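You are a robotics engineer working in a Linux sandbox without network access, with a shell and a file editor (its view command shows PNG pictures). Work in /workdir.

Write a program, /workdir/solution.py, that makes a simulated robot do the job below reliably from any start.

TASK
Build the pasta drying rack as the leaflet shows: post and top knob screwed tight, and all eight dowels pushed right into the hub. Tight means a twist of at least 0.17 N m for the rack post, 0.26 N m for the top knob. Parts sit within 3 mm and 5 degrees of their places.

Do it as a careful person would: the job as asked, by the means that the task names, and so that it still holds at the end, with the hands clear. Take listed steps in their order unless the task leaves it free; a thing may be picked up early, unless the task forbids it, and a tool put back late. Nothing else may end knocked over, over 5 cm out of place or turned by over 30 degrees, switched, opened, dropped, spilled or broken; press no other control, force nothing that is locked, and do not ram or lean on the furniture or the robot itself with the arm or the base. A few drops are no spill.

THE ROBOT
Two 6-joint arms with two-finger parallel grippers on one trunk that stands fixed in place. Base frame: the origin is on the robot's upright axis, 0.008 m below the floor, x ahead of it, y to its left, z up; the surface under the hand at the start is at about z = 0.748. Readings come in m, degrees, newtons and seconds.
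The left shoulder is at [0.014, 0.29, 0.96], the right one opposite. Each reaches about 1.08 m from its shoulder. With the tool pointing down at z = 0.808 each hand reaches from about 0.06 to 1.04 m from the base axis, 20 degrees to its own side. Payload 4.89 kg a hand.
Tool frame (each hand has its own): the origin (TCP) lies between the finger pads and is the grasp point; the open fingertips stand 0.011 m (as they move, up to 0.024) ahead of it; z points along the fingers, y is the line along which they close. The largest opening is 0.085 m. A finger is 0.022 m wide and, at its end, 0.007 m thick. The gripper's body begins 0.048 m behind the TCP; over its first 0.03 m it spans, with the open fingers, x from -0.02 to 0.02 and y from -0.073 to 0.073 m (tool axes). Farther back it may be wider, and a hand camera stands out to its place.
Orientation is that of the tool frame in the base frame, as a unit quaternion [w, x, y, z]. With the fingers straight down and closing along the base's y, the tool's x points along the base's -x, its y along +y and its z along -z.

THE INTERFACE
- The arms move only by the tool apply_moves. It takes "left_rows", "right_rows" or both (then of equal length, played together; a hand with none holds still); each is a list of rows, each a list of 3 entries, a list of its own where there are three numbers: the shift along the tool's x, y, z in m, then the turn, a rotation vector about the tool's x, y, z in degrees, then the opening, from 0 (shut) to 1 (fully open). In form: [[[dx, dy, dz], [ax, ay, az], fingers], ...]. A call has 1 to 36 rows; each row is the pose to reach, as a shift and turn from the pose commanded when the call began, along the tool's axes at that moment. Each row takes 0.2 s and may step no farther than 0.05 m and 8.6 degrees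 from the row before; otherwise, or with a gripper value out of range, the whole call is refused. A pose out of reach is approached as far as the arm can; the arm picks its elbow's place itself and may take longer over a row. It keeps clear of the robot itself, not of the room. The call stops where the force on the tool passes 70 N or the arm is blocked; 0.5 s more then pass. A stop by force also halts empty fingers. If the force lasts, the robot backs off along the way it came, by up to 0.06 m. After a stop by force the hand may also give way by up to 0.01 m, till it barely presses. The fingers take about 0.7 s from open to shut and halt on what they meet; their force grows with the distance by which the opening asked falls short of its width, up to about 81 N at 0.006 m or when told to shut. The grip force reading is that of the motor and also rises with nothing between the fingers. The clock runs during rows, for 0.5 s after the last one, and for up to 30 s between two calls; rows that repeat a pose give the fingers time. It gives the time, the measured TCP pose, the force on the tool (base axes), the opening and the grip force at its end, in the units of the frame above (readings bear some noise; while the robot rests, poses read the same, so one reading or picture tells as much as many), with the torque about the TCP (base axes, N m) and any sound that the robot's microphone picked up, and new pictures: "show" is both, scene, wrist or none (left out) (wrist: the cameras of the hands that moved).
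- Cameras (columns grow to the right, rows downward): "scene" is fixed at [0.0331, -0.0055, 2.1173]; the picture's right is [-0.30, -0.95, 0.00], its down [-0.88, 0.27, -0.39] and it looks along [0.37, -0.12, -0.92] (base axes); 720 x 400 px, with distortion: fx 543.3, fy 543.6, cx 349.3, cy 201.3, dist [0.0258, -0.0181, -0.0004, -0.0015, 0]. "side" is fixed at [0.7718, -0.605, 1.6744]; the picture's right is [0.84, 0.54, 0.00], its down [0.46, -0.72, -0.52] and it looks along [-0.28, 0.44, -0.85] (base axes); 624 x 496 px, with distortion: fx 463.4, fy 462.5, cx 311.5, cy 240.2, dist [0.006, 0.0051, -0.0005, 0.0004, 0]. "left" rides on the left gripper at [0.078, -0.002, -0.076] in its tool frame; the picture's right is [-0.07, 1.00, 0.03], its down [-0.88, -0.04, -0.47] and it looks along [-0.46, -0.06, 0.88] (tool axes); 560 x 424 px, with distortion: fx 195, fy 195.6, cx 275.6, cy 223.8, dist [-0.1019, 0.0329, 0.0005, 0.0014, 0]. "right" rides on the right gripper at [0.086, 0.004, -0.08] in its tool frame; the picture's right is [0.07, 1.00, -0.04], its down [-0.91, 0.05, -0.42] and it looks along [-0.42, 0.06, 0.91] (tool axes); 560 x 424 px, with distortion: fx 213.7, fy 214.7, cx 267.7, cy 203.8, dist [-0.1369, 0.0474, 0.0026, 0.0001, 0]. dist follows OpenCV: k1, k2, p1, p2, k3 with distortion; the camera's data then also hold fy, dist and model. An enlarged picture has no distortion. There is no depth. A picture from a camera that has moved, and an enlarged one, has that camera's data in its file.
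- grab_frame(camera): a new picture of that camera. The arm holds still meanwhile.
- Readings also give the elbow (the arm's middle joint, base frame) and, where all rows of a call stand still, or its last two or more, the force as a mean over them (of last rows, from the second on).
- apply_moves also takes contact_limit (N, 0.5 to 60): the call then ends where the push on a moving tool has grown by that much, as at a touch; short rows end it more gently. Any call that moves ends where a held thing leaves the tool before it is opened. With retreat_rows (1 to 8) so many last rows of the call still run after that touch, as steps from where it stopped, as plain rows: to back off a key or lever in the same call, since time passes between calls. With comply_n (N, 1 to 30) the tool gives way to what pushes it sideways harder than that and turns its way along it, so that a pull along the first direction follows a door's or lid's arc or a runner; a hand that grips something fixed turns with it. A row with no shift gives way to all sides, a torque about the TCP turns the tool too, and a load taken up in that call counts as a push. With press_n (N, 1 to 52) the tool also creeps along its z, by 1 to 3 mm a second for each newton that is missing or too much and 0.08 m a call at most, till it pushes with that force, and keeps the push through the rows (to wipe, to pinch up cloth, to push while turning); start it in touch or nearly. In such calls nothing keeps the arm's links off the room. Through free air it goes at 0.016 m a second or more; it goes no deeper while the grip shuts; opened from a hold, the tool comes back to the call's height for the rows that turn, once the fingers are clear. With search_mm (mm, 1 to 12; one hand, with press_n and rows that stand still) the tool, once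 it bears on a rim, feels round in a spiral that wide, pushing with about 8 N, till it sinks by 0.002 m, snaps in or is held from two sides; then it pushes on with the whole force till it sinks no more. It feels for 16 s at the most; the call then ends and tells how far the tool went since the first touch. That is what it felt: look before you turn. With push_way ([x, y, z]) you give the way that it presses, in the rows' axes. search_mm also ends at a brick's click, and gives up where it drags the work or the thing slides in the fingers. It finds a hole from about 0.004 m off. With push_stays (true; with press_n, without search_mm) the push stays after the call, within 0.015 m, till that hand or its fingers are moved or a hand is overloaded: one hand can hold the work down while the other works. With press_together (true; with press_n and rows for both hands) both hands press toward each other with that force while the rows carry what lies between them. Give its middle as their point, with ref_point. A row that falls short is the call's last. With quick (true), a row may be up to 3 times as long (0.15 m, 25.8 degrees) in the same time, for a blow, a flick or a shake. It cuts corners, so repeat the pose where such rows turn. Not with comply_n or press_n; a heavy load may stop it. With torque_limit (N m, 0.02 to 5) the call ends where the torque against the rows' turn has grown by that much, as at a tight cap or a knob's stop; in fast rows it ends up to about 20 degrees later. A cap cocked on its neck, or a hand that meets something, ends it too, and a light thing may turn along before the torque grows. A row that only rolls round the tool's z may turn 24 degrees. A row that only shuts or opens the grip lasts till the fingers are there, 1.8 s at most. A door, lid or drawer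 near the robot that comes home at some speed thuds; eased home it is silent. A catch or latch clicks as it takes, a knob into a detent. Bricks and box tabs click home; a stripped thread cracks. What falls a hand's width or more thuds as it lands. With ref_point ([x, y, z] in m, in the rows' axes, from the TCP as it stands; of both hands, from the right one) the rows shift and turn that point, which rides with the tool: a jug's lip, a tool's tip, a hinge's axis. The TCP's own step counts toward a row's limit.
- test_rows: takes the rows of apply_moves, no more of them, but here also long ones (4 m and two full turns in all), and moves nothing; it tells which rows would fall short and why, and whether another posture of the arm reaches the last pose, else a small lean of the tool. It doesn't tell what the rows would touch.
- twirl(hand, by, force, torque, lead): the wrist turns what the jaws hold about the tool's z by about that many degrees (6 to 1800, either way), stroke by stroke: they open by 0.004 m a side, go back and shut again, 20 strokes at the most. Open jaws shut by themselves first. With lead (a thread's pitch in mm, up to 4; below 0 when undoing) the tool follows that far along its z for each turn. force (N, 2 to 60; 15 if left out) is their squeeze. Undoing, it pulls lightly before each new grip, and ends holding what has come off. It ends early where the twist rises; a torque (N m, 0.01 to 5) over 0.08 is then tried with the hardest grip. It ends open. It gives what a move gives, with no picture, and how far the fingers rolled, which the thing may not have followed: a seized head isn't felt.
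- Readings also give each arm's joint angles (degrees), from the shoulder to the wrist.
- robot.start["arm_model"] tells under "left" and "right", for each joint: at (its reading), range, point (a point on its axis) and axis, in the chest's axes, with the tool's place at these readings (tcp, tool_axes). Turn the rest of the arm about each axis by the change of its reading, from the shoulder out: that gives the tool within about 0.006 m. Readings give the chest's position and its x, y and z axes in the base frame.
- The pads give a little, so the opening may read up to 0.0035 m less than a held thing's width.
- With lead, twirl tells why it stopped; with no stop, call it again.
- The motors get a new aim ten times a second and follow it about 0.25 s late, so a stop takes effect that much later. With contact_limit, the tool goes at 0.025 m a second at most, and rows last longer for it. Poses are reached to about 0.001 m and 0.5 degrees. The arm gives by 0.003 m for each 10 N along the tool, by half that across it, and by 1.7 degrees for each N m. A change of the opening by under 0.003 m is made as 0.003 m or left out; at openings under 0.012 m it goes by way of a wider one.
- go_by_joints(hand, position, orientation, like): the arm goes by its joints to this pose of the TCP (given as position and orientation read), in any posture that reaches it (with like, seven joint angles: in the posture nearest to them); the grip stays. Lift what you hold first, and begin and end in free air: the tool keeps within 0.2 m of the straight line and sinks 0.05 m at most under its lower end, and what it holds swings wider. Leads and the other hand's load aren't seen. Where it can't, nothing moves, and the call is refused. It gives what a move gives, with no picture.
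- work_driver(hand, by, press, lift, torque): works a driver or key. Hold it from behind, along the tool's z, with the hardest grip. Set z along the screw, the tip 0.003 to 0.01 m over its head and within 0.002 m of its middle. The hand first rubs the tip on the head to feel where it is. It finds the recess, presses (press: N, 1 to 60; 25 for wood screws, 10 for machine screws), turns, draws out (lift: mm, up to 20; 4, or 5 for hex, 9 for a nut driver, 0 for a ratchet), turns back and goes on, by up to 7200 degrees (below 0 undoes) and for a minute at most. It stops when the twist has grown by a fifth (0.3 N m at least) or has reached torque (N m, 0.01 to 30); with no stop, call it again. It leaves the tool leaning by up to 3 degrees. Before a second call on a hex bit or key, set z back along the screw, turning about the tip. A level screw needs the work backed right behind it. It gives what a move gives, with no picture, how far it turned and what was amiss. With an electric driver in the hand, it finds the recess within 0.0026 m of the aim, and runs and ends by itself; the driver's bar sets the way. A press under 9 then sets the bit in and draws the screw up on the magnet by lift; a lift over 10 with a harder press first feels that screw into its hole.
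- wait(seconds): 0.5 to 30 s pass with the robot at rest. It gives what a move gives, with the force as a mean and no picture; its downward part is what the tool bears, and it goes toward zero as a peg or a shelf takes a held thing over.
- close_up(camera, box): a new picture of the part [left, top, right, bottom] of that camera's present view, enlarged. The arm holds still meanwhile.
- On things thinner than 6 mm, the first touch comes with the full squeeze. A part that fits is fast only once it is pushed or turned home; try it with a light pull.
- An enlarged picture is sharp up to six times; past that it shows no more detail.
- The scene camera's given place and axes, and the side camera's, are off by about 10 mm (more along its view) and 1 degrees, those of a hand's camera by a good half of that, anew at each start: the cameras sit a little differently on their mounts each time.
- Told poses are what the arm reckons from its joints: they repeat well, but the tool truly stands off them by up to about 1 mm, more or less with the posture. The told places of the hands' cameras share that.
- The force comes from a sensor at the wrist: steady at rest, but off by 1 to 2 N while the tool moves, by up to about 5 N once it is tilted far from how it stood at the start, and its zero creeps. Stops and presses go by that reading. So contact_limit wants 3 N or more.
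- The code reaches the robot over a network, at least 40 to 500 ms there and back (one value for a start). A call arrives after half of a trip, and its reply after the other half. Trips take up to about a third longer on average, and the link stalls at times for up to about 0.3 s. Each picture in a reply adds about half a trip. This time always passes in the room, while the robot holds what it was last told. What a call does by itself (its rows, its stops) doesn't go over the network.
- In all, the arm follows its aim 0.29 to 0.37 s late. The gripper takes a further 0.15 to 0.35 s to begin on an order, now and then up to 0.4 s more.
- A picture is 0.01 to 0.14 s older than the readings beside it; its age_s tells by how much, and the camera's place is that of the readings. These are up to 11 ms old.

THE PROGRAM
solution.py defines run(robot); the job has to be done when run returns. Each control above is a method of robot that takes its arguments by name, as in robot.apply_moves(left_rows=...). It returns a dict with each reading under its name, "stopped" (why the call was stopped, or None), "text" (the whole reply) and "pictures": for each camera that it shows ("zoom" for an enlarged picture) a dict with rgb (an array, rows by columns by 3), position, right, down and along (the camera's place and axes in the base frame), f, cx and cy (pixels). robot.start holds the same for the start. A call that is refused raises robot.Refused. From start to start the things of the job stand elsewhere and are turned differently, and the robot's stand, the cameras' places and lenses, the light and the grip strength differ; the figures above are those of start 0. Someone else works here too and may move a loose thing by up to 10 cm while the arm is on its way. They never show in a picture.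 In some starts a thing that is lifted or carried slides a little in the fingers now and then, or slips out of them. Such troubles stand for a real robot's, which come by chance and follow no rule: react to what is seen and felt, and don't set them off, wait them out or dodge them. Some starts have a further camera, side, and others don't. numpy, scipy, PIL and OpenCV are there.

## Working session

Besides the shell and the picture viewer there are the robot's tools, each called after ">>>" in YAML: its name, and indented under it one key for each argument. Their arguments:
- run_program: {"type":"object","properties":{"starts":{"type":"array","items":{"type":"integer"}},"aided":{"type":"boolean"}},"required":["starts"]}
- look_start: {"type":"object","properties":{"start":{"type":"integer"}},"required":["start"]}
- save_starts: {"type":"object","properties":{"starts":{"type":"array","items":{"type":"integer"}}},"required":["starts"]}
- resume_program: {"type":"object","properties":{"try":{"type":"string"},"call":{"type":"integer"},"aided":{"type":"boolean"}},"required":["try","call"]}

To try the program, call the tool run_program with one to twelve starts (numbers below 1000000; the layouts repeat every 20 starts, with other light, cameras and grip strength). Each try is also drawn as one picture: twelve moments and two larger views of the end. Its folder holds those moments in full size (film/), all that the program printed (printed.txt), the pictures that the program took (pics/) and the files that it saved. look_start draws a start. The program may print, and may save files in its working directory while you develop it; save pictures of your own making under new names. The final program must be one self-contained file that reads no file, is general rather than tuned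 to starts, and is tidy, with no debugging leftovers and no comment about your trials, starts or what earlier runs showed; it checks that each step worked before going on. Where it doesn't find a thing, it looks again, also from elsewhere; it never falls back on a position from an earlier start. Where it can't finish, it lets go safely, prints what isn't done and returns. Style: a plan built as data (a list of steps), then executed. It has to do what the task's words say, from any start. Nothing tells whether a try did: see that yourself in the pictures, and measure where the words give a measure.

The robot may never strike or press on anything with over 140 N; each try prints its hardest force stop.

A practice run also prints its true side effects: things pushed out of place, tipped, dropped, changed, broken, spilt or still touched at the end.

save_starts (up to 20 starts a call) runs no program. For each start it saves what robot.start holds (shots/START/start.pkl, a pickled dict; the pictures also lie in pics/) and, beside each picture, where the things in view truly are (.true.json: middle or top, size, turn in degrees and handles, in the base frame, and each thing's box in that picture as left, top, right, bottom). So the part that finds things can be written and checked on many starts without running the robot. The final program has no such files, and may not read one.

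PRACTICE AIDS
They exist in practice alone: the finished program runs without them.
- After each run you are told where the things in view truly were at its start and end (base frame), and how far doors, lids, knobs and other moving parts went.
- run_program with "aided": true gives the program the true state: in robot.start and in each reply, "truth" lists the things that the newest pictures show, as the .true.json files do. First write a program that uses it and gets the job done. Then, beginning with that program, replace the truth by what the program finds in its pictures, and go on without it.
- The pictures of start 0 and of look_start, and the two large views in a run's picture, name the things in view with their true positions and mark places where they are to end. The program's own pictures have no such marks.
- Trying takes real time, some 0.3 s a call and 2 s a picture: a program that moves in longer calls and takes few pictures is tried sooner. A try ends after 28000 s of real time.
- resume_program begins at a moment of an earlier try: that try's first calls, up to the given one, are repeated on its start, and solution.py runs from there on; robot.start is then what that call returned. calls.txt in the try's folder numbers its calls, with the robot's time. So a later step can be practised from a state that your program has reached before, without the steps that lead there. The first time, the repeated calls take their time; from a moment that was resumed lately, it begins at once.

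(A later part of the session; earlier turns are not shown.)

```bash
cd /workdir && cat src/50_room.py src/60_hand.py
```

```text
# ---------------------------------------------------------------- what stands in the way

class Room:
    """Distances to the wall and to whatever else stands on the table."""

    CELL, LOW, TALL = 0.01, 0.16, 0.29

    def __init__(self, views, table):
        self.top = TopView(views, [0.7, 0, table], (0.7, 1.1), self.CELL, mind_glass=True)
        self.ground, self.bare = self.top.points, self.top.classes[..., GREEN] > 0.5
        patches = ndimage.label(ndimage.binary_opening(self.bare, iterations=2))[0]
        if not patches.any():
            raise Setback("the table is not in view")
        cells = np.argwhere(patches == 1 + np.bincount(patches.ravel())[1:].argmax())
        corners = cv2.boxPoints(cv2.minAreaRect(np.float32(cells))) * self.CELL + self.ground[0, 0, :2]
        self.edges = (corners + np.roll(corners, 1, axis=0)) / 2
        self.outward = unit(self.edges - corners.mean(axis=0))
        self.things = []
        self.heights = self.free_places = self.field = None

    def map_obstacles(self, parts):
        """Takes all that hides the table for an obstacle, except where one of these balls covers it."""
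        taken = ~self.bare & ~overhung(self.ground, parts, 0.03) & (self.beyond_edges(self.ground).max(axis=-1) < -0.01)
        labels, count = ndimage.label(ndimage.binary_closing(ndimage.binary_opening(taken, np.ones((2, 2))), iterations=2))
        self.things = [(cells, self.height_over(self.ground[cells])) for cells in (labels == n + 1 for n in range(count))]
        self.measure()

    def height_over(self, ground):
        """A thing counts as low if it is clear glass, or if the table has been seen through the air above it."""
        body, air = (~self.top.seen_through(np.array([ground + UP * height for height in heights]))
                     for heights in ((0.04, 0.06), (self.LOW + 0.015, self.LOW + 0.03)))
        return self.LOW if body.mean() < 0.1 or air.sum() < 3 else self.TALL

    def forget(self, part):
        """Drops an obstacle that has turned out to be the part which these balls cover."""
        covered = overhung(self.ground, part, 0.03)
        kept = [(cells, height) for cells, height in self.things if covered[cells].mean() < 0.7]
        if len(kept) < len(self.things):
            self.things = kept
            self.measure()

    def measure(self):
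        beyond = self.beyond_edges(self.ground)
        self.heights = np.full(self.bare.shape, -1.0)
        for cells, height in self.things:
            covered = ndimage.binary_dilation(cells, iterations=3) if cells.sum() < 300 else cells
            self.heights[covered] = np.maximum(self.heights[covered], height)
        sides = np.abs(self.outward[:, 0]) < 0.7
        self.heights[(beyond[..., sides].max(axis=-1, initial=0) > 0.12) & (self.ground[..., 0] > 0.5)] = self.TALL
        self.heights[beyond[..., self.outward[:, 0].argmax()] > 0.02] = 1.0
        clear = ndimage.distance_transform_edt(self.bare & (self.heights < 0)) * self.CELL
        self.free_places = self.ground[::3, ::3][((clear > 0.05) & (beyond.max(axis=-1) < -0.07))[::3, ::3]]
        solid = np.arange(0, 0.8, self.CELL) <= self.heights[..., None]
        self.field = np.float32(ndimage.distance_transform_edt(~solid) * self.CELL)

    def beyond_edges(self, points):
        return ((points[..., None, :2] - self.edges) * self.outward).sum(axis=-1)

    def distance(self, points):
        cells = np.moveaxis((points - self.ground[0, 0]) / self.CELL, -1, 0)
        return ndimage.map_coordinates(self.field, cells, order=1, mode="nearest")


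class Pilot:
    """Judges arm postures by their clearance, and finds clear ways between them."""

    MARGIN = 0.04

    def __init__(self, rig):
        self.rig, self.room = rig, None
        self.floor = TABLE_GUESS + Room.TALL
        self.rack = np.empty((0, 4))

    def crowding(self, hand, postures, other_at=None, work=None):
        """For each posture: 0 if all is clear, about 1 for each ball that just touches something.

        If the hand is at work on a point, its fingers and what lies close to that point do not count.
        """
        riders, rack, floor = hand.riders, self.rack, self.floor
        if work is not None:
            riders, rack, floor = GRIPPER_BALLS, rack[norm(rack[:, :3] - work) > 0.06], floor - 0.025
        centres, radii = hand.arm.balls(postures, riders)
        other = self.rig.other(hand)
        places, sizes = other.arm.balls(other.angles if other_at is None else other_at, other.riders)
        balls = np.vstack([np.column_stack([places[0], sizes]), rack])
        gaps = [(2, (cdist(centres.reshape(-1, 3), balls[:, :3]) - balls[:, 3]).min(axis=1).reshape(len(centres), -1)),
                (1, np.where(centres[..., 0] > 0.2, centres[..., 2] - floor, 1))]
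        if self.room:
            gaps.append((1, self.room.distance(centres)))
        return sum(weight * (np.clip(1 - (gap - radii) / self.MARGIN, 0, 2) ** 3).sum(axis=1) for weight, gap in gaps)

    def strain(self, hand, tools, other_at=None):
        """How awkward a series of nearby tool poses is; the other arm is taken to be at rest unless given."""
        postures = [hand.arm.solve(tool) for tool in tools]
        if any(posture is None for posture in postures) or np.ptp(postures, axis=0).max() > 170:
            return np.inf
        other_at = self.rig.other(hand).rest_angles if other_at is None else other_at
        crowding = self.crowding(hand, postures, other_at, place(tools[0])).max()
        return crowding + 0.3 * ramp(min(map(hand.arm.slack, postures)), 15, 0) ** 2

    def sweep(self, hand, tools, about):
        """How far, each way, the hand can swing these poses round an upright axis."""
        bearable = min(self.strain(hand, tools), 3) + 0.3
        ends = []
        for way in (-10, 10):
            angle = 0
            while abs(angle) < 330 and self.strain(hand, [turned(tool, UP * turn, about) for tool in tools
                                                          for turn in (angle, angle + way)]) < bearable:
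                angle += way
            ends.append(angle)
        return ends

    def leg_cost(self, hand, start, end):
        degrees = np.abs((end - start) * [1.5, 1.5, 1, 0.6, 0.6, 0.5]).max()
        return 10 + degrees * (1 + 40 * self.crowding(hand, np.linspace(start, end, 2 + int(degrees / 2))).mean())

    def route(self, hand, end):
        """The postures to pass through, from the present one to end."""
        start = hand.angles
        if self.crowding(hand, np.linspace(start, end, 50)).max() < 0.02:
            return [start, end]
        nodes = [start, end]
        for tool, rise in itertools.product(hand.arm.forward(np.linspace(start, end, 3))[0], (0.06, 0.15, 0.27, 0.38)):
            inward = unit(level(hand.arm.base - place(tool)))
            options = [hand.arm.solve(shifted(tool, UP * rise + inward * back)) for back in (0, 0.1, 0.2, 0.3)]
            nodes += [posture for posture in options if posture is not None][:2]
        for tool, (out, rise) in itertools.product(hand.arm.forward([start, end])[0], ((0.1, 0), (0.2, 0), (0.2, 0.25))):
            if len(self.rack) and norm(level(place(tool) - self.rack[0, :3])) < 0.25:
                posture = hand.arm.solve(shifted(tool, UP * rise + unit(level(place(tool) - self.rack[0, :3])) * out))
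                nodes += [] if posture is None else [posture]
        costs = np.zeros((len(nodes), len(nodes)))
        for i, k in itertools.combinations(range(len(nodes)), 2):
            costs[i, k] = self.leg_cost(hand, nodes[i], nodes[k])
        before = dijkstra(costs, directed=False, indices=1, return_predecessors=True)[1]
        order = [0]
        while order[-1] != 1:
            order.append(before[order[-1]])
        return [nodes[i] for i in order]

    def travel(self, hand, goal):
        end = hand.arm.solve(goal)
        if end is None:
            raise Setback(f"a place is out of the {hand.side} hand's reach")
        if np.abs(end - hand.angles).max() > 1:
            hand.follow(hand.track_through(self.route(hand, end)) + [goal])
            hand.trim()


# ---------------------------------------------------------------- the robot's hands

class Rig:
    """The robot, its latest readings and its two hands."""

    def __init__(self, robot):
        self.robot, self.reading = robot, robot.start
        self.hands = [Hand(self, side) for side in ("left", "right")]

    def other(self, hand):
        return self.hands[hand is self.hands[0]]

    def play(self, tracks, **options):
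        """Takes each hand through its list of poses. Returns why the move was cut short, or None."""
        length = max(map(len, tracks.values()))
        tracks = {hand: track + track[-1:] * (length - len(track)) for hand, track in tracks.items()}
        for first in range(0, length, MAX_ROWS):
            pieces = {hand: track[first:first + MAX_ROWS] for hand, track in tracks.items()}
            rows = {hand.side + "_rows": hand.rows(piece) for hand, piece in pieces.items()}
            self.reading = self.robot.apply_moves(**rows, **options)
            stopped = self.reading["stopped"]
            for hand, piece in pieces.items():
                hand.aim = hand.now if stopped else piece[-1]
            for hand in self.hands:
                hand.check_load(hand in pieces and "left the tool" in self.reading["text"])
            if stopped:
                return stopped
        return None


class Hand:
    """One arm with its gripper and camera. aim is the pose last commanded, now the one measured."""

    def __init__(self, rig, side):
        self.rig, self.side = rig, side
        self.arm = Arm(rig.reading["arm_model"][side], np.array(rig.reading["chest position"]))
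        self.aim, self.opening = self.now, FULL_OPENING
        self.camera = Camera(rig.reading["pictures"][side], self.now)
        self.flank = np.sign(self.arm.base[1])
        self.rest = pose([0.48, 0.5 * self.flank, 1.2], leaning(0))
        self.rest_angles = self.arm.solve(self.rest)
        self.load = None

    def read(self, name):
        return np.array(self.rig.reading[f"{self.side}_{name}"], float)

    @property
    def now(self):
        return pose(self.read("position"), Rotation.from_quat(np.roll(self.read("orientation"), -1)).as_matrix())

    @property
    def angles(self):
        solved = self.arm.solve(self.now)
        return self.read("joint angles")[Arm.JOINTS] if solved is None else solved

    @property
    def width(self):
        return float(self.read("grip_width"))

    @property
    def riders(self):
        """Balls, in the tool's frame, for the gripper and what it carries."""
        return np.vstack([GRIPPER_BALLS, finger_balls(max(self.width, self.opening))] + ([self.load.balls] if self.load else []))

    def outward(self, point):
        """The yaw in which this arm reaches for a point."""
        return bearing(point - self.arm.base)

    def rows(self, track):
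        rows, last = [], np.zeros(3)
        for step in inverse(self.aim) @ np.array(track):
            turn = rotation_vector(step)
            last = min(turn, turn - 360 * unit(turn), key=lambda option: norm(option - last))
            rows.append([place(step).tolist(), last.tolist(), float(np.clip(self.opening / FULL_OPENING, 0, 1))])
        return rows

    def play(self, track, **options):
        return self.rig.play({self: track}, **options)

    def follow(self, track):
        if self.play(track):
            raise Setback(f"the {self.side} hand was stopped on its way")

    def glide(self, goal, step=0.03):
        self.follow(line(self.aim, goal, step) + [goal])

    def trim(self):
        """In free air, draws aim toward the measured pose; the arm's own scatter is only partly followed."""
        error = inverse(self.aim) @ self.now
        change = np.concatenate([place(error), rotation_vector(error)])
        self.aim = self.aim @ nudge(change * (0.35 if norm(change[:3]) < 0.0013 and norm(change[3:]) < 0.4 else 1))

    def move(self, goal, step=0.03):
        self.glide(goal, step)
        self.trim()

    def settle(self, goal, step=0.03):
        """Goes to a pose in free air and takes out what error is left."""
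        for _ in range(3):
            self.glide(goal, step)
            if norm(place(self.now) - place(goal)) < 0.0006:
                break
            self.trim()

    def feel(self, goal, step=0.0015, force=5):
        """Creeps toward a pose, and tells whether something was touched on the way."""
        return bool(self.play(line(self.aim, goal, step), contact_limit=force))

    def grip(self, opening):
        self.opening = opening
        self.play([self.aim])

    def wrench(self):
        """Force and torque on the tool at the end of the last move."""
        return np.array([self.read("ft_force"), self.read("ft_torque")])

    def weigh(self):
        """Force and torque on the tool at rest."""
        self.play([self.aim] * 3)
        return self.wrench()

    def holds_fast(self, way, distance):
        """Whether the gripped part resists a light pull."""
        start, zero = self.aim, self.weigh()[0]
        self.glide(shifted(start, way * distance), 0.001)
        pull = (zero - self.weigh()[0]) @ way
        self.glide(start, 0.001)
        return pull > 2

    def check_load(self, reported_gone):
        if self.load and (reported_gone or self.width < 0.6 * self.load.width):
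            name, self.load = self.load.kind.name, None
            raise Setback(f"the {name} slipped out of the {self.side} hand")

    def track_through(self, postures):
        """Tool poses, one a row, along straight lines in joint space."""
        fine = np.vstack([np.linspace(a, b, 2 + int(2 * np.abs(b - a).max())) for a, b in zip(postures, postures[1:])])
        tools = self.arm.forward(fine)[0]
        steps = inverse(tools[:-1]) @ tools[1:]
        pace = 0.6 if self.load else 1
        effort = np.cumsum(np.maximum(norm(place(steps)) / 0.04, norm(rotation_vector(steps)) / 7.2)) / pace
        marks = np.linspace(0, effort[-1], int(effort[-1]) + 2)[1:-1]
        return list(tools[np.searchsorted(effort, marks)]) + [tools[-1]]

    def picture(self):
        picture = self.rig.robot.grab_frame(camera=self.side)["pictures"][self.side]
        return View(picture, self.camera, self.width)

    def close_up(self, points, margin=12):
        """An enlarged picture that takes in the given points."""
        wide = View(self.camera.wide, self.camera, self.width, told=self.now @ self.camera.seat)
        pixels = np.clip(wide.project(points), 0, wide.size)
        low, high = pixels.min(axis=0) - margin, pixels.max(axis=0) + margin
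        half = wide.size / 2 * np.clip(((high - low) / wide.size).max(), 1 / 6, 1)
        centre = np.clip((low + high) / 2, half, wide.size - half)
        box = np.concatenate([centre - half, centre + half]).round().astype(int).tolist()
        picture = self.rig.robot.close_up(camera=self.side, box=box)["pictures"]["zoom"]
        return View(picture, self.camera, self.width)
```

```bash
cd /workdir && head -c 29000 src/70_bench.py
```

```text
# ---------------------------------------------------------------- looking at the work and fetching parts

@dataclass(frozen=True, eq=False)
class Kind:
    """A kind of part."""

    name: str
    shape: list
    pattern: Pattern
    length: float
    radius: float
    waist: float = 0.0      # its width where it is held
    held_at: float = 0.0    # how far along its axis that is
    tilts: tuple = ()       # leans of the fingers on it, best first
    girth: float = 0.0      # its width at the middle, if it can be upset
    lies: tuple = ()        # how it usually lies, as (height of its underside, lean of its axis)
    odd_lies: tuple = ()    # how else it may lie after a fall
    headroom: float = 0.055  # how far a hand has to rise from the fitted part to be clear of the rack

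    @property
    def rod(self):
        return self.pattern.length > 0


TOP_TILTS = (0, 10, 20, 28, 36)
LEAST_TILT, MOST_TILT = -50, 36     # how far the fingers can lean just above the table
VIEW_SLACK = [0.0003] * 3 + [0.5] * 3
ASKEW = ((0.002, 82), (0.012, 90), (0.03, 90), (0.002, 74))
FOOT_KIND = Kind("foot", FOOT, Pattern((0, 1, 0.3, 0), (1, 0, 0.7, 0.7), 0.085), FOOT_TOP, 0.085)
POST_KIND = Kind("post", POST, Pattern((0, 0.2, 1, 0.1), (1, 0.3, 0, 0.9), 0.015, POST_SHOULDER), POST_LENGTH, 0.015,
                 waist=0.03, held_at=0.09, tilts=(-35, -27, -43), lies=((0.018, 90), (0, 90)), odd_lies=ASKEW,
                 headroom=0.09)
HUB_KIND = Kind("hub", HUB, Pattern((0, 0, 0.7, 1), (1, 0.7, 0.2, 0), 0.038), HUB_HEIGHT, 0.039,
                waist=0.036, held_at=0.0335, tilts=TOP_TILTS, girth=2 * HUB_FACE, lies=((0, 0), (0, 180)),
                odd_lies=((0.015, 0), (0.015, 180), (0, 147), (0, 90)))
DOWEL_KIND = Kind("dowel", DOWEL, Pattern((0, 0.3, 1, 0), (1, 0.6, 0, 1), 0.006, DOWEL_LENGTH), DOWEL_LENGTH, 0.006,
                  waist=0.012, held_at=0.1, tilts=(25, 15, 33, 5), lies=((0.018, 90), (0, 90)), odd_lies=ASKEW)
KNOB_KIND = Kind("knob", KNOB, Pattern((0, 0.2, 1, 0.5), (1, 0.6, 0, 0.4), 0.018), KNOB_HEIGHT, 0.018,
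                 waist=0.036, held_at=0.0235, tilts=TOP_TILTS, girth=0.036, lies=((0, 180), (0, 0)),
                 odd_lies=((0.015, 180), (0.015, 0), (0, 90)))
PARTS = {HUB_KIND: 1, POST_KIND: 1, DOWEL_KIND: 8, KNOB_KIND: 1}


@dataclass
class Find:
    """A loose part as it was seen: its pose, the close views of it, and the ground around it."""

    kind: Kind
    part: np.ndarray
    views: list = field(default_factory=list)
    top: TopView = None

    @property
    def upset(self):
        return not self.kind.rod and axis_of(self.part)[2] < 0.98

    @property
    def spread(self):
        """How far its pose may be off. A part that needed a second view may lie in any way."""
        if self.kind.rod:
            return [0.005, 0.005, 0.005, 4, 2 if len(self.views) < 2 else 6, 0.01]
        return [0.005, 0.005, 0.0007, 0.2, 0.2, 10] if len(self.views) < 2 else [0.008] * 3 + [10] * 3


class Grasp(NamedTuple):
    cost: float
    hand: Hand
    part: np.ndarray
    tool: np.ndarray
    width: float


@dataclass
class Load:
    """A part in a hand: its pose in the tool's frame, where it was taken from, and whether it is in the rack yet."""

    kind: Kind
    in_hand: np.ndarray
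    source: np.ndarray
    width: float
    scale: float
    engaged: bool = False

    @property
    def balls(self):
        return part_balls(self.kind, self.in_hand, self.scale)


def part_balls(kind, part, scale):
    length, radius = kind.length * scale, kind.radius * scale
    inset = min(radius, length / 2)
    return balls_along(*apply(part, [UP * inset, UP * (length - inset)]), radius, 1 + int(length / 0.03))


def pinch(point, depth, yaw, tilt, width):
    """The tool pose that has point between its pads and its fingertips' lowest corner depth below it."""
    inset = (depth - 0.011 * abs(np.sin(np.radians(tilt)))) / np.cos(np.radians(tilt))
    axes = leaning(yaw, tilt)
    return pose(point - axes[:, 2] * (fingertip_reach(width) - inset), axes)


class Bench:
    """Knows where the things on the table are, and picks parts up."""

    def __init__(self, robot):
        self.rig = Rig(robot)
        self.hands, self.pilot = self.rig.hands, Pilot(self.rig)
        self.scale, self.base = 1.0, None
        self.wanted = dict(PARTS)
        self.spots, self.duds = {}, []
        self.overviews = 0

    @property
    def table(self):
        return TABLE_GUESS if self.base is None else self.base[2]

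    def scaled(self, frame, extra=0.0):
        return frame @ np.diag([self.scale + extra] * 3 + [1])

    def along(self, part, distance):
        """The point on a part's axis at a nominal distance from its lower end."""
        return apply(part, UP * distance * self.scale)

    def extent(self, kind, part):
        return apply(self.scaled(part), np.vstack([solid.corners for solid in kind.shape]))

    def rack_hiders(self):
        """Blocks round whatever stands on the foot."""
        return [(BLOCK, block(ball[:3] - UP * ball[3], ball[:3] + UP * ball[3], ball[3], ball[3]))
                for ball in self.pilot.rack]

    def refine(self, views, kind, guess, spread, reach, leeway, about=None, hiders=()):
        """The part's pose that best fits the views, and how well.

        spread is given in the axes of about. Each further view may disagree a little with the first.
        """
        about = pose(self.along(guess, kind.length / 2), guess[:3, :3]) if about is None else about
        local = inverse(about) @ guess

        def placed(number, values):
            return self.scaled(about @ nudge(values) @ local @ nudge(values[6 * number:] * bool(number)))

        sights = [Sight(view, kind.shape, functools.partial(placed, number),
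                        gripper_hiders(view.tool, view.opening) + list(hiders)) for number, view in enumerate(views)]
        try:
            values, support = fit(sights, [*spread, *VIEW_SLACK * (len(views) - 1)], reach, leeway)
        except Setback:
            return guess, 0.0
        return about @ nudge(values) @ local, support

    def best_fit(self, views, kind, guesses, spread, reach, enough=0.9, margin=0.02, **options):
        """Refines guess after guess until one fits well enough. A rod is then also tried slid along its length."""
        def search(best, guesses, reach, leeway, enough):
            for guess in guesses:
                if best[1] > enough:
                    break
                result = self.refine(views, kind, guess, spread, reach, leeway, **options)
                best = result if result[1] > best[1] + margin else best
            return best

        best = search((guesses[0], 0.0), guesses[:1], reach, 0.0007, enough)
        best = search(best, guesses, reach, 0.0025, enough)
        if kind.rod and best[1] > 0.35:
            slides = [pose(UP * 0.004 * steps * way) for steps in range(1, 7) for way in (1, -1)]
            best = search(best, best[0] @ slides, 0.003, 0.0012, 0.98 - margin)
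            best = search(best, guesses[0] @ slides, 0.003, 0.0012, 0.82)
        return best

    def sight_load(self, hand, witnesses=(), hiders=()):
        """Measures how the carried part sits in the fingers, in the hand's own view and in those of witnesses."""
        load, kind, tool = hand.load, hand.load.kind, hand.now
        points = np.vstack([self.extent(kind, tool @ load.in_hand), place(tool)])
        views = [hand.close_up(points[points[:, 2] < place(tool)[2] + 0.02]), *witnesses]
        about = tool @ pose([0, 0, 0.012])
        hiders = [*hiders, *gripper_hiders(tool, hand.width) * bool(witnesses)]
        spread = [0.006, 0.0005, 0.006, 0.3, 6, 0.3] if kind.rod else [0.004, 0.0005, 0.004, 0.7, 3, 0.7]
        guesses = [turned(tool @ load.in_hand, tool[:3, 1] * pitch, place(about)) for pitch in (0, -6, 6, -13, 13, -21, 21)]
        if kind is HUB_KIND:
            guesses = [guess @ nudge([0, 0, 0, 0, 0, spin]) for guess in guesses for spin in (0, -15, 15)]
            guesses = [self.best_fit(views, kind, guesses, [0.004] * 3 + [3, 3, 10], 0.012, 0.8)[0]]
        part, support = self.best_fit(views, kind, guesses, spread, 0.012, 0.85, 0.06, about=about, hiders=hiders)
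        if support < 0.5:
            raise Setback(f"the {kind.name} cannot be made out in the fingers")
        load.in_hand = inverse(tool) @ part
        return part

    def rest(self, *hands):
        for hand in hands:
            self.pilot.travel(hand, hand.rest)

    # -- the whole table

    def overview(self):
        """Pictures of the table from above, from other places each time. Both hands end at rest."""
        views = [] if self.overviews else [View(hand.camera.wide, hand.camera, hand.width) for hand in self.hands]
        for hand in sorted(self.hands, key=lambda hand: -hand.flank * place(hand.now)[1]):
            hand.opening = FULL_OPENING
            self.rest(hand)
            views.append(hand.picture())
        x, y, yaw = ((0.62, 0.2, -25), (0.5, 0.1, 0), (0.66, 0.36, -70), (0.62, 0.12, 50))[self.overviews % 4]
        self.overviews += 1
        for hand in self.hands:
            self.pilot.travel(hand, pose([x, y * hand.flank, 1.19], leaning(yaw * hand.flank)))
            views.append(hand.picture())
            self.rest(hand)
        return views

    def find_foot(self, views):
        """Finds the foot roughly. A place that was measured closely is kept unless the foot has left it."""
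        top = TopView(views, [0.7, 0, self.table + FOOT_TOP], (0.45, 0.7), 0.004)
        scales = (0.94, 1.0, 1.07) if self.base is None else (self.scale,)
        found = [spot for scale in scales for spot in top.find(FOOT_KIND.pattern, scale, 0.25)]
        if not found:
            raise Setback("the foot is not in view")
        base = max(found, key=lambda spot: spot[0])[1] - UP * FOOT_TOP
        if self.base is None or norm(base - self.base) > 0.012:
            self.base = base

    def candidates(self, kind, tops, others):
        """Places on the table that look like a part, best first, as (point, yaw). The balls others cover other parts."""
        room, found = self.pilot.room, []
        ring = np.array([[heading(yaw) * 0.7 * kind.radius for yaw in range(0, 360, 30)]])
        for top in tops if kind.rod else tops[:1]:
            for score, point, yaw in top.find(kind.pattern, self.scale, 0.25):
                score -= 0.25 * sum(kind is other and norm(level(point - at)) < 0.02 for other, at in self.duds)
                score -= 0 if kind.rod else 0.4 * top.seen_through(point + ring).mean()
                score -= 0.25 * (overhung(point, others) or room.field is not None and room.distance(point[None])[0] == 0)
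                if room.beyond_edges(point).max() < 0:
                    found.append((score, point, yaw))
        return [spot[1:] for spot in sorted(found, key=lambda spot: -spot[0])]

    def find_parts(self, views):
        """Notes where the loose parts seem to be, and returns balls that cover them."""
        tops = [TopView(views, [0.68, 0, self.table + height], (0.5, 0.9), 0.002, self.rack_hiders())
                for height in (0.024, 0.008)]
        taken = np.empty((0, 4))
        for kind, count in self.wanted.items():
            self.spots[kind], first = [], len(taken)
            for point, yaw in self.candidates(kind, tops, taken) if count else []:
                if len(self.spots[kind]) < count and not overhung(point, taken[first:]):
                    self.spots[kind].append((point, yaw))
                    half = heading(yaw) * self.scale * (kind.length - kind.pattern.length / 2) * kind.rod
                    taken = np.vstack([taken, balls_along(point - half, point + half, kind.radius + 0.005, 31)])
        return taken

    def map_room(self, views):
        """Finds the loose parts, and maps everything else on the table as an obstacle."""
        self.pilot.room = Room(views, self.table)
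        self.pilot.room.map_obstacles(np.vstack([[*self.base, 0.08 * self.scale], self.find_parts(views)]))
        self.pilot.floor = self.table + 0.025

    def calibrate(self, hand):
        """Finds the hand camera's true seat, the foot's place and the parts' scale from five views of the foot."""
        target = self.base + UP * FOOT_TOP
        self.rest(self.rig.other(hand))

        def aimed(distance, roll, least):
            options = [(tilt, pose(target, leaning(hand.outward(target) + aside, tilt) @ rotation(UP * (roll + aside)))
                        @ pose(-UP * distance), abs(aside) + 2 * tilt)
                       for tilt in range(least, 60, 5) for aside in (0, -25, 25)]
            return min(options, key=lambda option: self.pilot.strain(hand, [option[1]]) + 0.005 * option[2])[:2]

        steepest = max(aimed(0.12, roll, 5)[0] for roll in (-80, 80))
        close, wide = [], []
        for distance, roll, least in ((0.3, -80, 5), (0.12, -80, 5), (0.12, -50, min(steepest + 27, 50)),
                                      (0.12, 80, 5), (0.3, 80, 5)):
            self.pilot.travel(hand, aimed(distance, roll, least)[1])
            close.append(hand.close_up([target + 0.105 * heading(yaw) for yaw in range(0, 360, 30)]))
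            if distance > 0.2:
                wide.append(hand.picture())

        def match(scale):
            def seen_from(view):
                return lambda values: (view.eye @ inverse(view.eye @ nudge(values))
                                       @ pose(self.base + values[6:9], np.eye(3) * (scale + values[9])))

            sights = [Sight(view, FOOT, seen_from(view), gripper_hiders(view.tool, view.opening)) for view in close]
            return *fit(sights, [0.006] * 3 + [0.7] * 3 + [0.02] * 3 + [0.05], 0.035), scale

        values, support, scale = max(map(match, (0.95, 1.0, 1.05)), key=lambda result: result[1])
        if support < 0.7:
            raise Setback("the views of the foot do not agree")
        hand.camera.correction, hand.camera.calibrated = nudge(values), True
        self.base, self.scale = self.base + values[6:9], scale + values[9]
        return wide

    # -- one loose part

    def floors_at(self, point):
        """The heights on which something at this place may lie: the table's, and perhaps the foot's."""
        over_foot = norm(level(point - self.base)) < (FOOT_KIND.radius + 0.012) * self.scale
        return [self.table] + [self.table + FOOT_TOP * self.scale] * int(over_foot)

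    def lying_poses(self, kind, eye, point, yaw, lies):
        """The poses that a part has if it shows at point from eye and lies in one of these ways."""
        middle, poses = UP * (kind.pattern.length or kind.length) * self.scale / 2, []
        for floor, (raised, lean) in itertools.product(self.floors_at(point), lies):
            turns = (0, 180) if kind.rod else range(0, 360, 30) if lean % 180 else (0,)
            for turn, spin in itertools.product(turns, (0, 15, 30) if kind is HUB_KIND else (0,)):
                part = pose(0, rotation(UP * (yaw + turn)) @ rotation([0, lean, 0]) @ rotation(UP * spin)) @ pose(-middle)
                height = floor + raised * self.scale - self.extent(kind, part)[:, 2].min()
                poses.append(shifted(part, eye + (point - eye) * (eye[2] - height) / (eye[2] - point[2])))
        return poses

    def hover(self, hands, point, unlike=None):
        """Brings the best of the hands to look down on a point, if possible from another side than unlike."""
        options, rack = [], self.pilot.rack
        for hand, aside, tilt, height in itertools.product(hands, (0, -35, 35, -70, 70), (0, 15, 30), (0.24, 0.32, 0.42)):
            axes = leaning(hand.outward(point) + aside, tilt)
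            eye = point + axes @ unit(np.array([0.25, 0, -1])) * height
            tool = pose(eye - axes @ place(hand.camera.seat), axes)
            cost = 0.001 * abs(aside) + 0.01 * tilt + 2 * height + 0.3 * norm(point - hand.arm.base)
            cost += ramp((cdist(np.linspace(point, eye, 30), rack[:, :3]) - rack[:, 3]).min(initial=1), 0.03, 0)
            cost += 0 if unlike is None else 2 * ramp(norm(swing(unit(eye - point), unit(unlike - point))), 30, 0)
            options.append((cost + self.pilot.strain(hand, [tool]), hand, tool))
        _, hand, tool = cheapest(options)
        self.rest(*(other for other in hands if other is not hand))
        hand.opening = FULL_OPENING
        self.pilot.travel(hand, tool)
        return hand

    def locate(self, kind, hands, spot=0):
        """Looks closely for a part at or near a place where one was seen."""
        if not self.spots[kind]:
            raise Setback(f"no loose {kind.name} is in view")
        point = level(self.spots[kind][spot][0]) + UP * (self.table + 0.024)
        hand = self.hover(hands, point)
        wide = hand.picture()
        eye, top = place(wide.eye), TopView([wide], point, 0.17 + kind.length / 2, 0.002, self.rack_hiders())
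        found = sorted(top.find(kind.pattern, self.scale, 0.3), key=lambda spot: 2 * norm(spot[1] - point) - spot[0])
        undisturbed = self.overviews == 1
        for _, at, yaw in found[:3]:
            find, seen_from = Find(kind, None, [], top), None
            outline = np.vstack([self.extent(kind, guess) for guess in self.lying_poses(kind, eye, at, yaw, kind.lies)])
            for lies, least in ((kind.lies, 0.8 if undisturbed else 1), (kind.lies + kind.odd_lies, 0.62)):
                self.hover([hand], at, seen_from)
                find.views.append(hand.close_up(outline, 12 + 8 * len(find.views)))
                find.part, support = self.best_fit(find.views, kind, self.lying_poses(kind, eye, at, yaw, lies), find.spread,
                                                   0.007 * len(find.views), 0.93 if kind.rod else 0.82,
                                                   hiders=self.rack_hiders())
                if support > least:
                    self.pilot.room.forget(part_balls(kind, find.part, self.scale))
                    return find
                seen_from = place(find.views[0].eye)
        self.duds.append((kind, point))
        raise Setback(f"the {kind.name} is not where it was seen")

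    def hold_on(self, kind, part, yaw, tilt):
        """The tool pose that holds a part. For a rod, yaw is not used: the fingers lean toward its leading end."""
        point, depth = self.along(part, kind.held_at), 0.014
        if kind.rod:
            way = -axis_of(part) * np.sign(tilt)
            yaw, tilt, depth = bearing(way), tilt + np.degrees(np.arcsin(way[2])), 0.006 + kind.radius * 0.85
        elif kind is HUB_KIND:
            point = point + UP * 0.009 * np.sin(np.radians(tilt))
            depth = point[2] - self.along(part, 0.024)[2] - 0.0022
        return pinch(point, min(depth, self.height_of(point) - 0.001), yaw, tilt, kind.waist * self.scale)

    def height_of(self, point):
        """How far a point in a part is above the table or the foot."""
        return min((point[2] - floor for floor in self.floors_at(point) if floor < point[2] - 0.003), default=0.005)

    def approaches(self, kind, hand, part, tilt):
        """The ways to take a part that leave it at the same tilt in the fingers, as (effort, part, tool)."""
        if not kind.rod:
            return [(0.0005 * abs(aside), part, self.hold_on(kind, part, hand.outward(place(part)) + aside, tilt))
                    for aside in range(-135, 136, 15)]
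        ends = [part, part @ nudge([0, 0, kind.length * self.scale, 180, 0, 0])] if kind is DOWEL_KIND else [part]
        return [(0.02 * abs(lean), end, turned(shifted(self.hold_on(kind, end, 0, tilt), UP * 0.00012 * abs(lean)),
                                               axis_of(end) * lean, place(end)))
                for end in ends for lean in (0, -12, 12) if not lean or self.height_of(self.along(end, kind.held_at)) > 0.018]

    def grasp(self, find, hand, part, tool, width, effort):
        """Rates a way to take a part by the arm's posture and by what lies under the fingers and a low camera."""
        cost = effort + 0.1 * norm(place(tool) - 0.2 * axis_of(tool) - hand.arm.base)
        cost += self.pilot.strain(hand, [tool, shifted(tool, UP * 0.07)]) if cost < np.inf else 0
        if find.top and cost < np.inf:
            cost += self.clutter_under(find.top, tool, width, find.kind.rod)
        return Grasp(cost, hand, part, tool, width)

    @staticmethod
    def clutter_under(top, tool, width, over_cradle=False):
        low = [[x, side * (width / 2 + out), 0.015] for x in (-0.01, 0.01) for out in (0.008, 0.018) for side in (1, -1)]
        low += [[0.1, y, z] for y in (-0.02, 0.02) for z in (-0.07, -0.1) if tool[2, 0] < -0.45]
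        return 1 - top.share((1, 0.7, 0, over_cradle), apply(tool, low))

    def best_grasp(self, find, hands, onward):
        """The best way to take a part to the rack. onward rates what comes after."""
        kind, options = find.kind, []
        for hand, tilt in itertools.product(hands, kind.tilts):
            ways = self.approaches(kind, hand, find.part, tilt)
            later = onward(hand, inverse(ways[0][2]) @ ways[0][1]) + 0.006 * abs(tilt - kind.tilts[0])
            options += [self.grasp(find, hand, part, tool, kind.waist * self.scale, effort + later)
                        for effort, part, tool in ways]
        return cheapest(options)

    def grasp_by_middle(self, find):
        """The best way to take a knob or a hub, however it lies, with the fingers closing across its axis."""
        kind, part, options = find.kind, find.part, []
        middle, width = self.along(part, kind.length / 2), kind.girth * self.scale
        across = np.array([part[:3, :3] @ heading(turn) for turn in range(0, 360, 45 if kind is HUB_KIND else 15)])
        for hand, way, tilt in itertools.product(self.hands, across[np.abs(across[:, 2]) < np.abs(across[:, 2]).min() + 0.1],
                                                 (0, 20, -20, MOST_TILT, -36, LEAST_TILT)):
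            yaw = bearing(way) - 90
            if kind is KNOB_KIND and abs(axis_of(part)[2]) < 0.9:
                yaw += wrap(bearing(axis_of(part)) - yaw, 180)
            tool = pose(middle, leaning(yaw, tilt)) @ pose(UP * (0.008 - fingertip_reach(width)))
            effort = 0.006 * abs(tilt) + 0.0005 * abs(wrap(yaw - hand.outward(middle)))
            effort += 2 * ramp(hand.flank * (self.base[1] - middle[1]), 0, 0.15)
            options.append(self.grasp(find, hand, part, tool, width, effort))
        return cheapest(options)

    def reach_round(self, hand, tool, width):
        """Lowers the open fingers round a part, and tells whether they got there. If not, they part what they met."""
        for slack in (0.018, 0.004):
            hand.opening = width + slack
            hand.settle(shifted(tool, UP * 0.035), 0.012)
            if not hand.feel(tool, 0.004, 8):
                return True
            if place(hand.now)[2] < place(tool)[2] + 0.004:
                hand.move(shifted(hand.now, UP * 0.001))
                return True
        hand.glide(shifted(hand.aim, -UP * 0.001))
        hand.grip(width + 0.04)
        return False

    def take(self, find, grasp):
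        """Picks a part up, after a last look at it. Returns the hand that has it."""
        kind, hand = find.kind, grasp.hand
        if grasp.cost > TOO_AWKWARD:
            raise Setback(f"there is no clear way to take the {kind.name}")
        if find.views[0].camera is not hand.camera:
            self.rest(self.rig.other(hand))
        hand.opening = FULL_OPENING
        self.pilot.travel(hand, shifted(grasp.tool, UP * 0.06))
        views = [hand.close_up(self.extent(kind, grasp.part))] + [view for view in find.views if view.camera is hand.camera]
        part, support = self.best_fit(views, kind, [grasp.part], find.spread, 0.005, hiders=self.rack_hiders())
        if support < 0.45:
            raise Setback(f"the {kind.name} has moved")
        middle = self.along(part, kind.length / 2)
        if kind.rod:
            tool = part @ inverse(grasp.part) @ grasp.tool
        else:
            tool = shifted(grasp.tool, middle - self.along(grasp.part, kind.length / 2))
        if not self.reach_round(hand, tool, grasp.width):
            raise Setback(f"the fingers met something beside the {kind.name}")
        hand.grip(0)
        if not -0.004 < hand.width - grasp.width < 0.004:
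            raise Setback(f"the fingers did not close on the {kind.name}")
        in_hand = inverse(hand.now) @ part
        held = self.along(in_hand, kind.held_at)
        in_hand = turned(in_hand, swing(axis_of(in_hand), axis_of(in_hand) * [1, 0, 1]), held)
        hand.load = Load(kind, shifted(in_hand, [0, -held[1], 0]), part, hand.width, self.scale)
        del self.spots[kind][np.argmin([norm(point - middle) for point, _ in self.spots[kind]])]
        hand.move(shifted(hand.aim, UP * 0.07), 0.015)
        return hand

    def put_down(self, hand, at):
        """Sets the carried part down on the table or its cradle."""
        tool = at @ inverse(hand.load.in_hand)
        self.pilot.travel(hand, shifted(tool, UP * 0.06))
        hand.feel(shifted(tool, -UP * 0.02), 0.003)
        self.let_go(hand)

    def let_go(self, hand, rise=0.06):
        """Opens the fingers and draws the hand up and away."""
        hand.load = None
        hand.grip(min(hand.width + 0.02, FULL_OPENING))
        self.draw_back(hand, rise)

    def draw_back(self, hand, rise):
        hand.play(line(hand.aim, self.raised(hand, rise), 0.02))

    @staticmethod
    def raised(hand, rise):
        """A pose above the hand's present one, drawn toward the shoulder if it would be out of reach."""
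        inward = unit(level(hand.arm.base - place(hand.aim)))
        goals = [shifted(hand.aim, UP * rise + inward * back) for back in (0, 0.01, 0.02, 0.04)]
        return next((goal for goal in goals if hand.arm.solve(goal) is not None), goals[-1])
```

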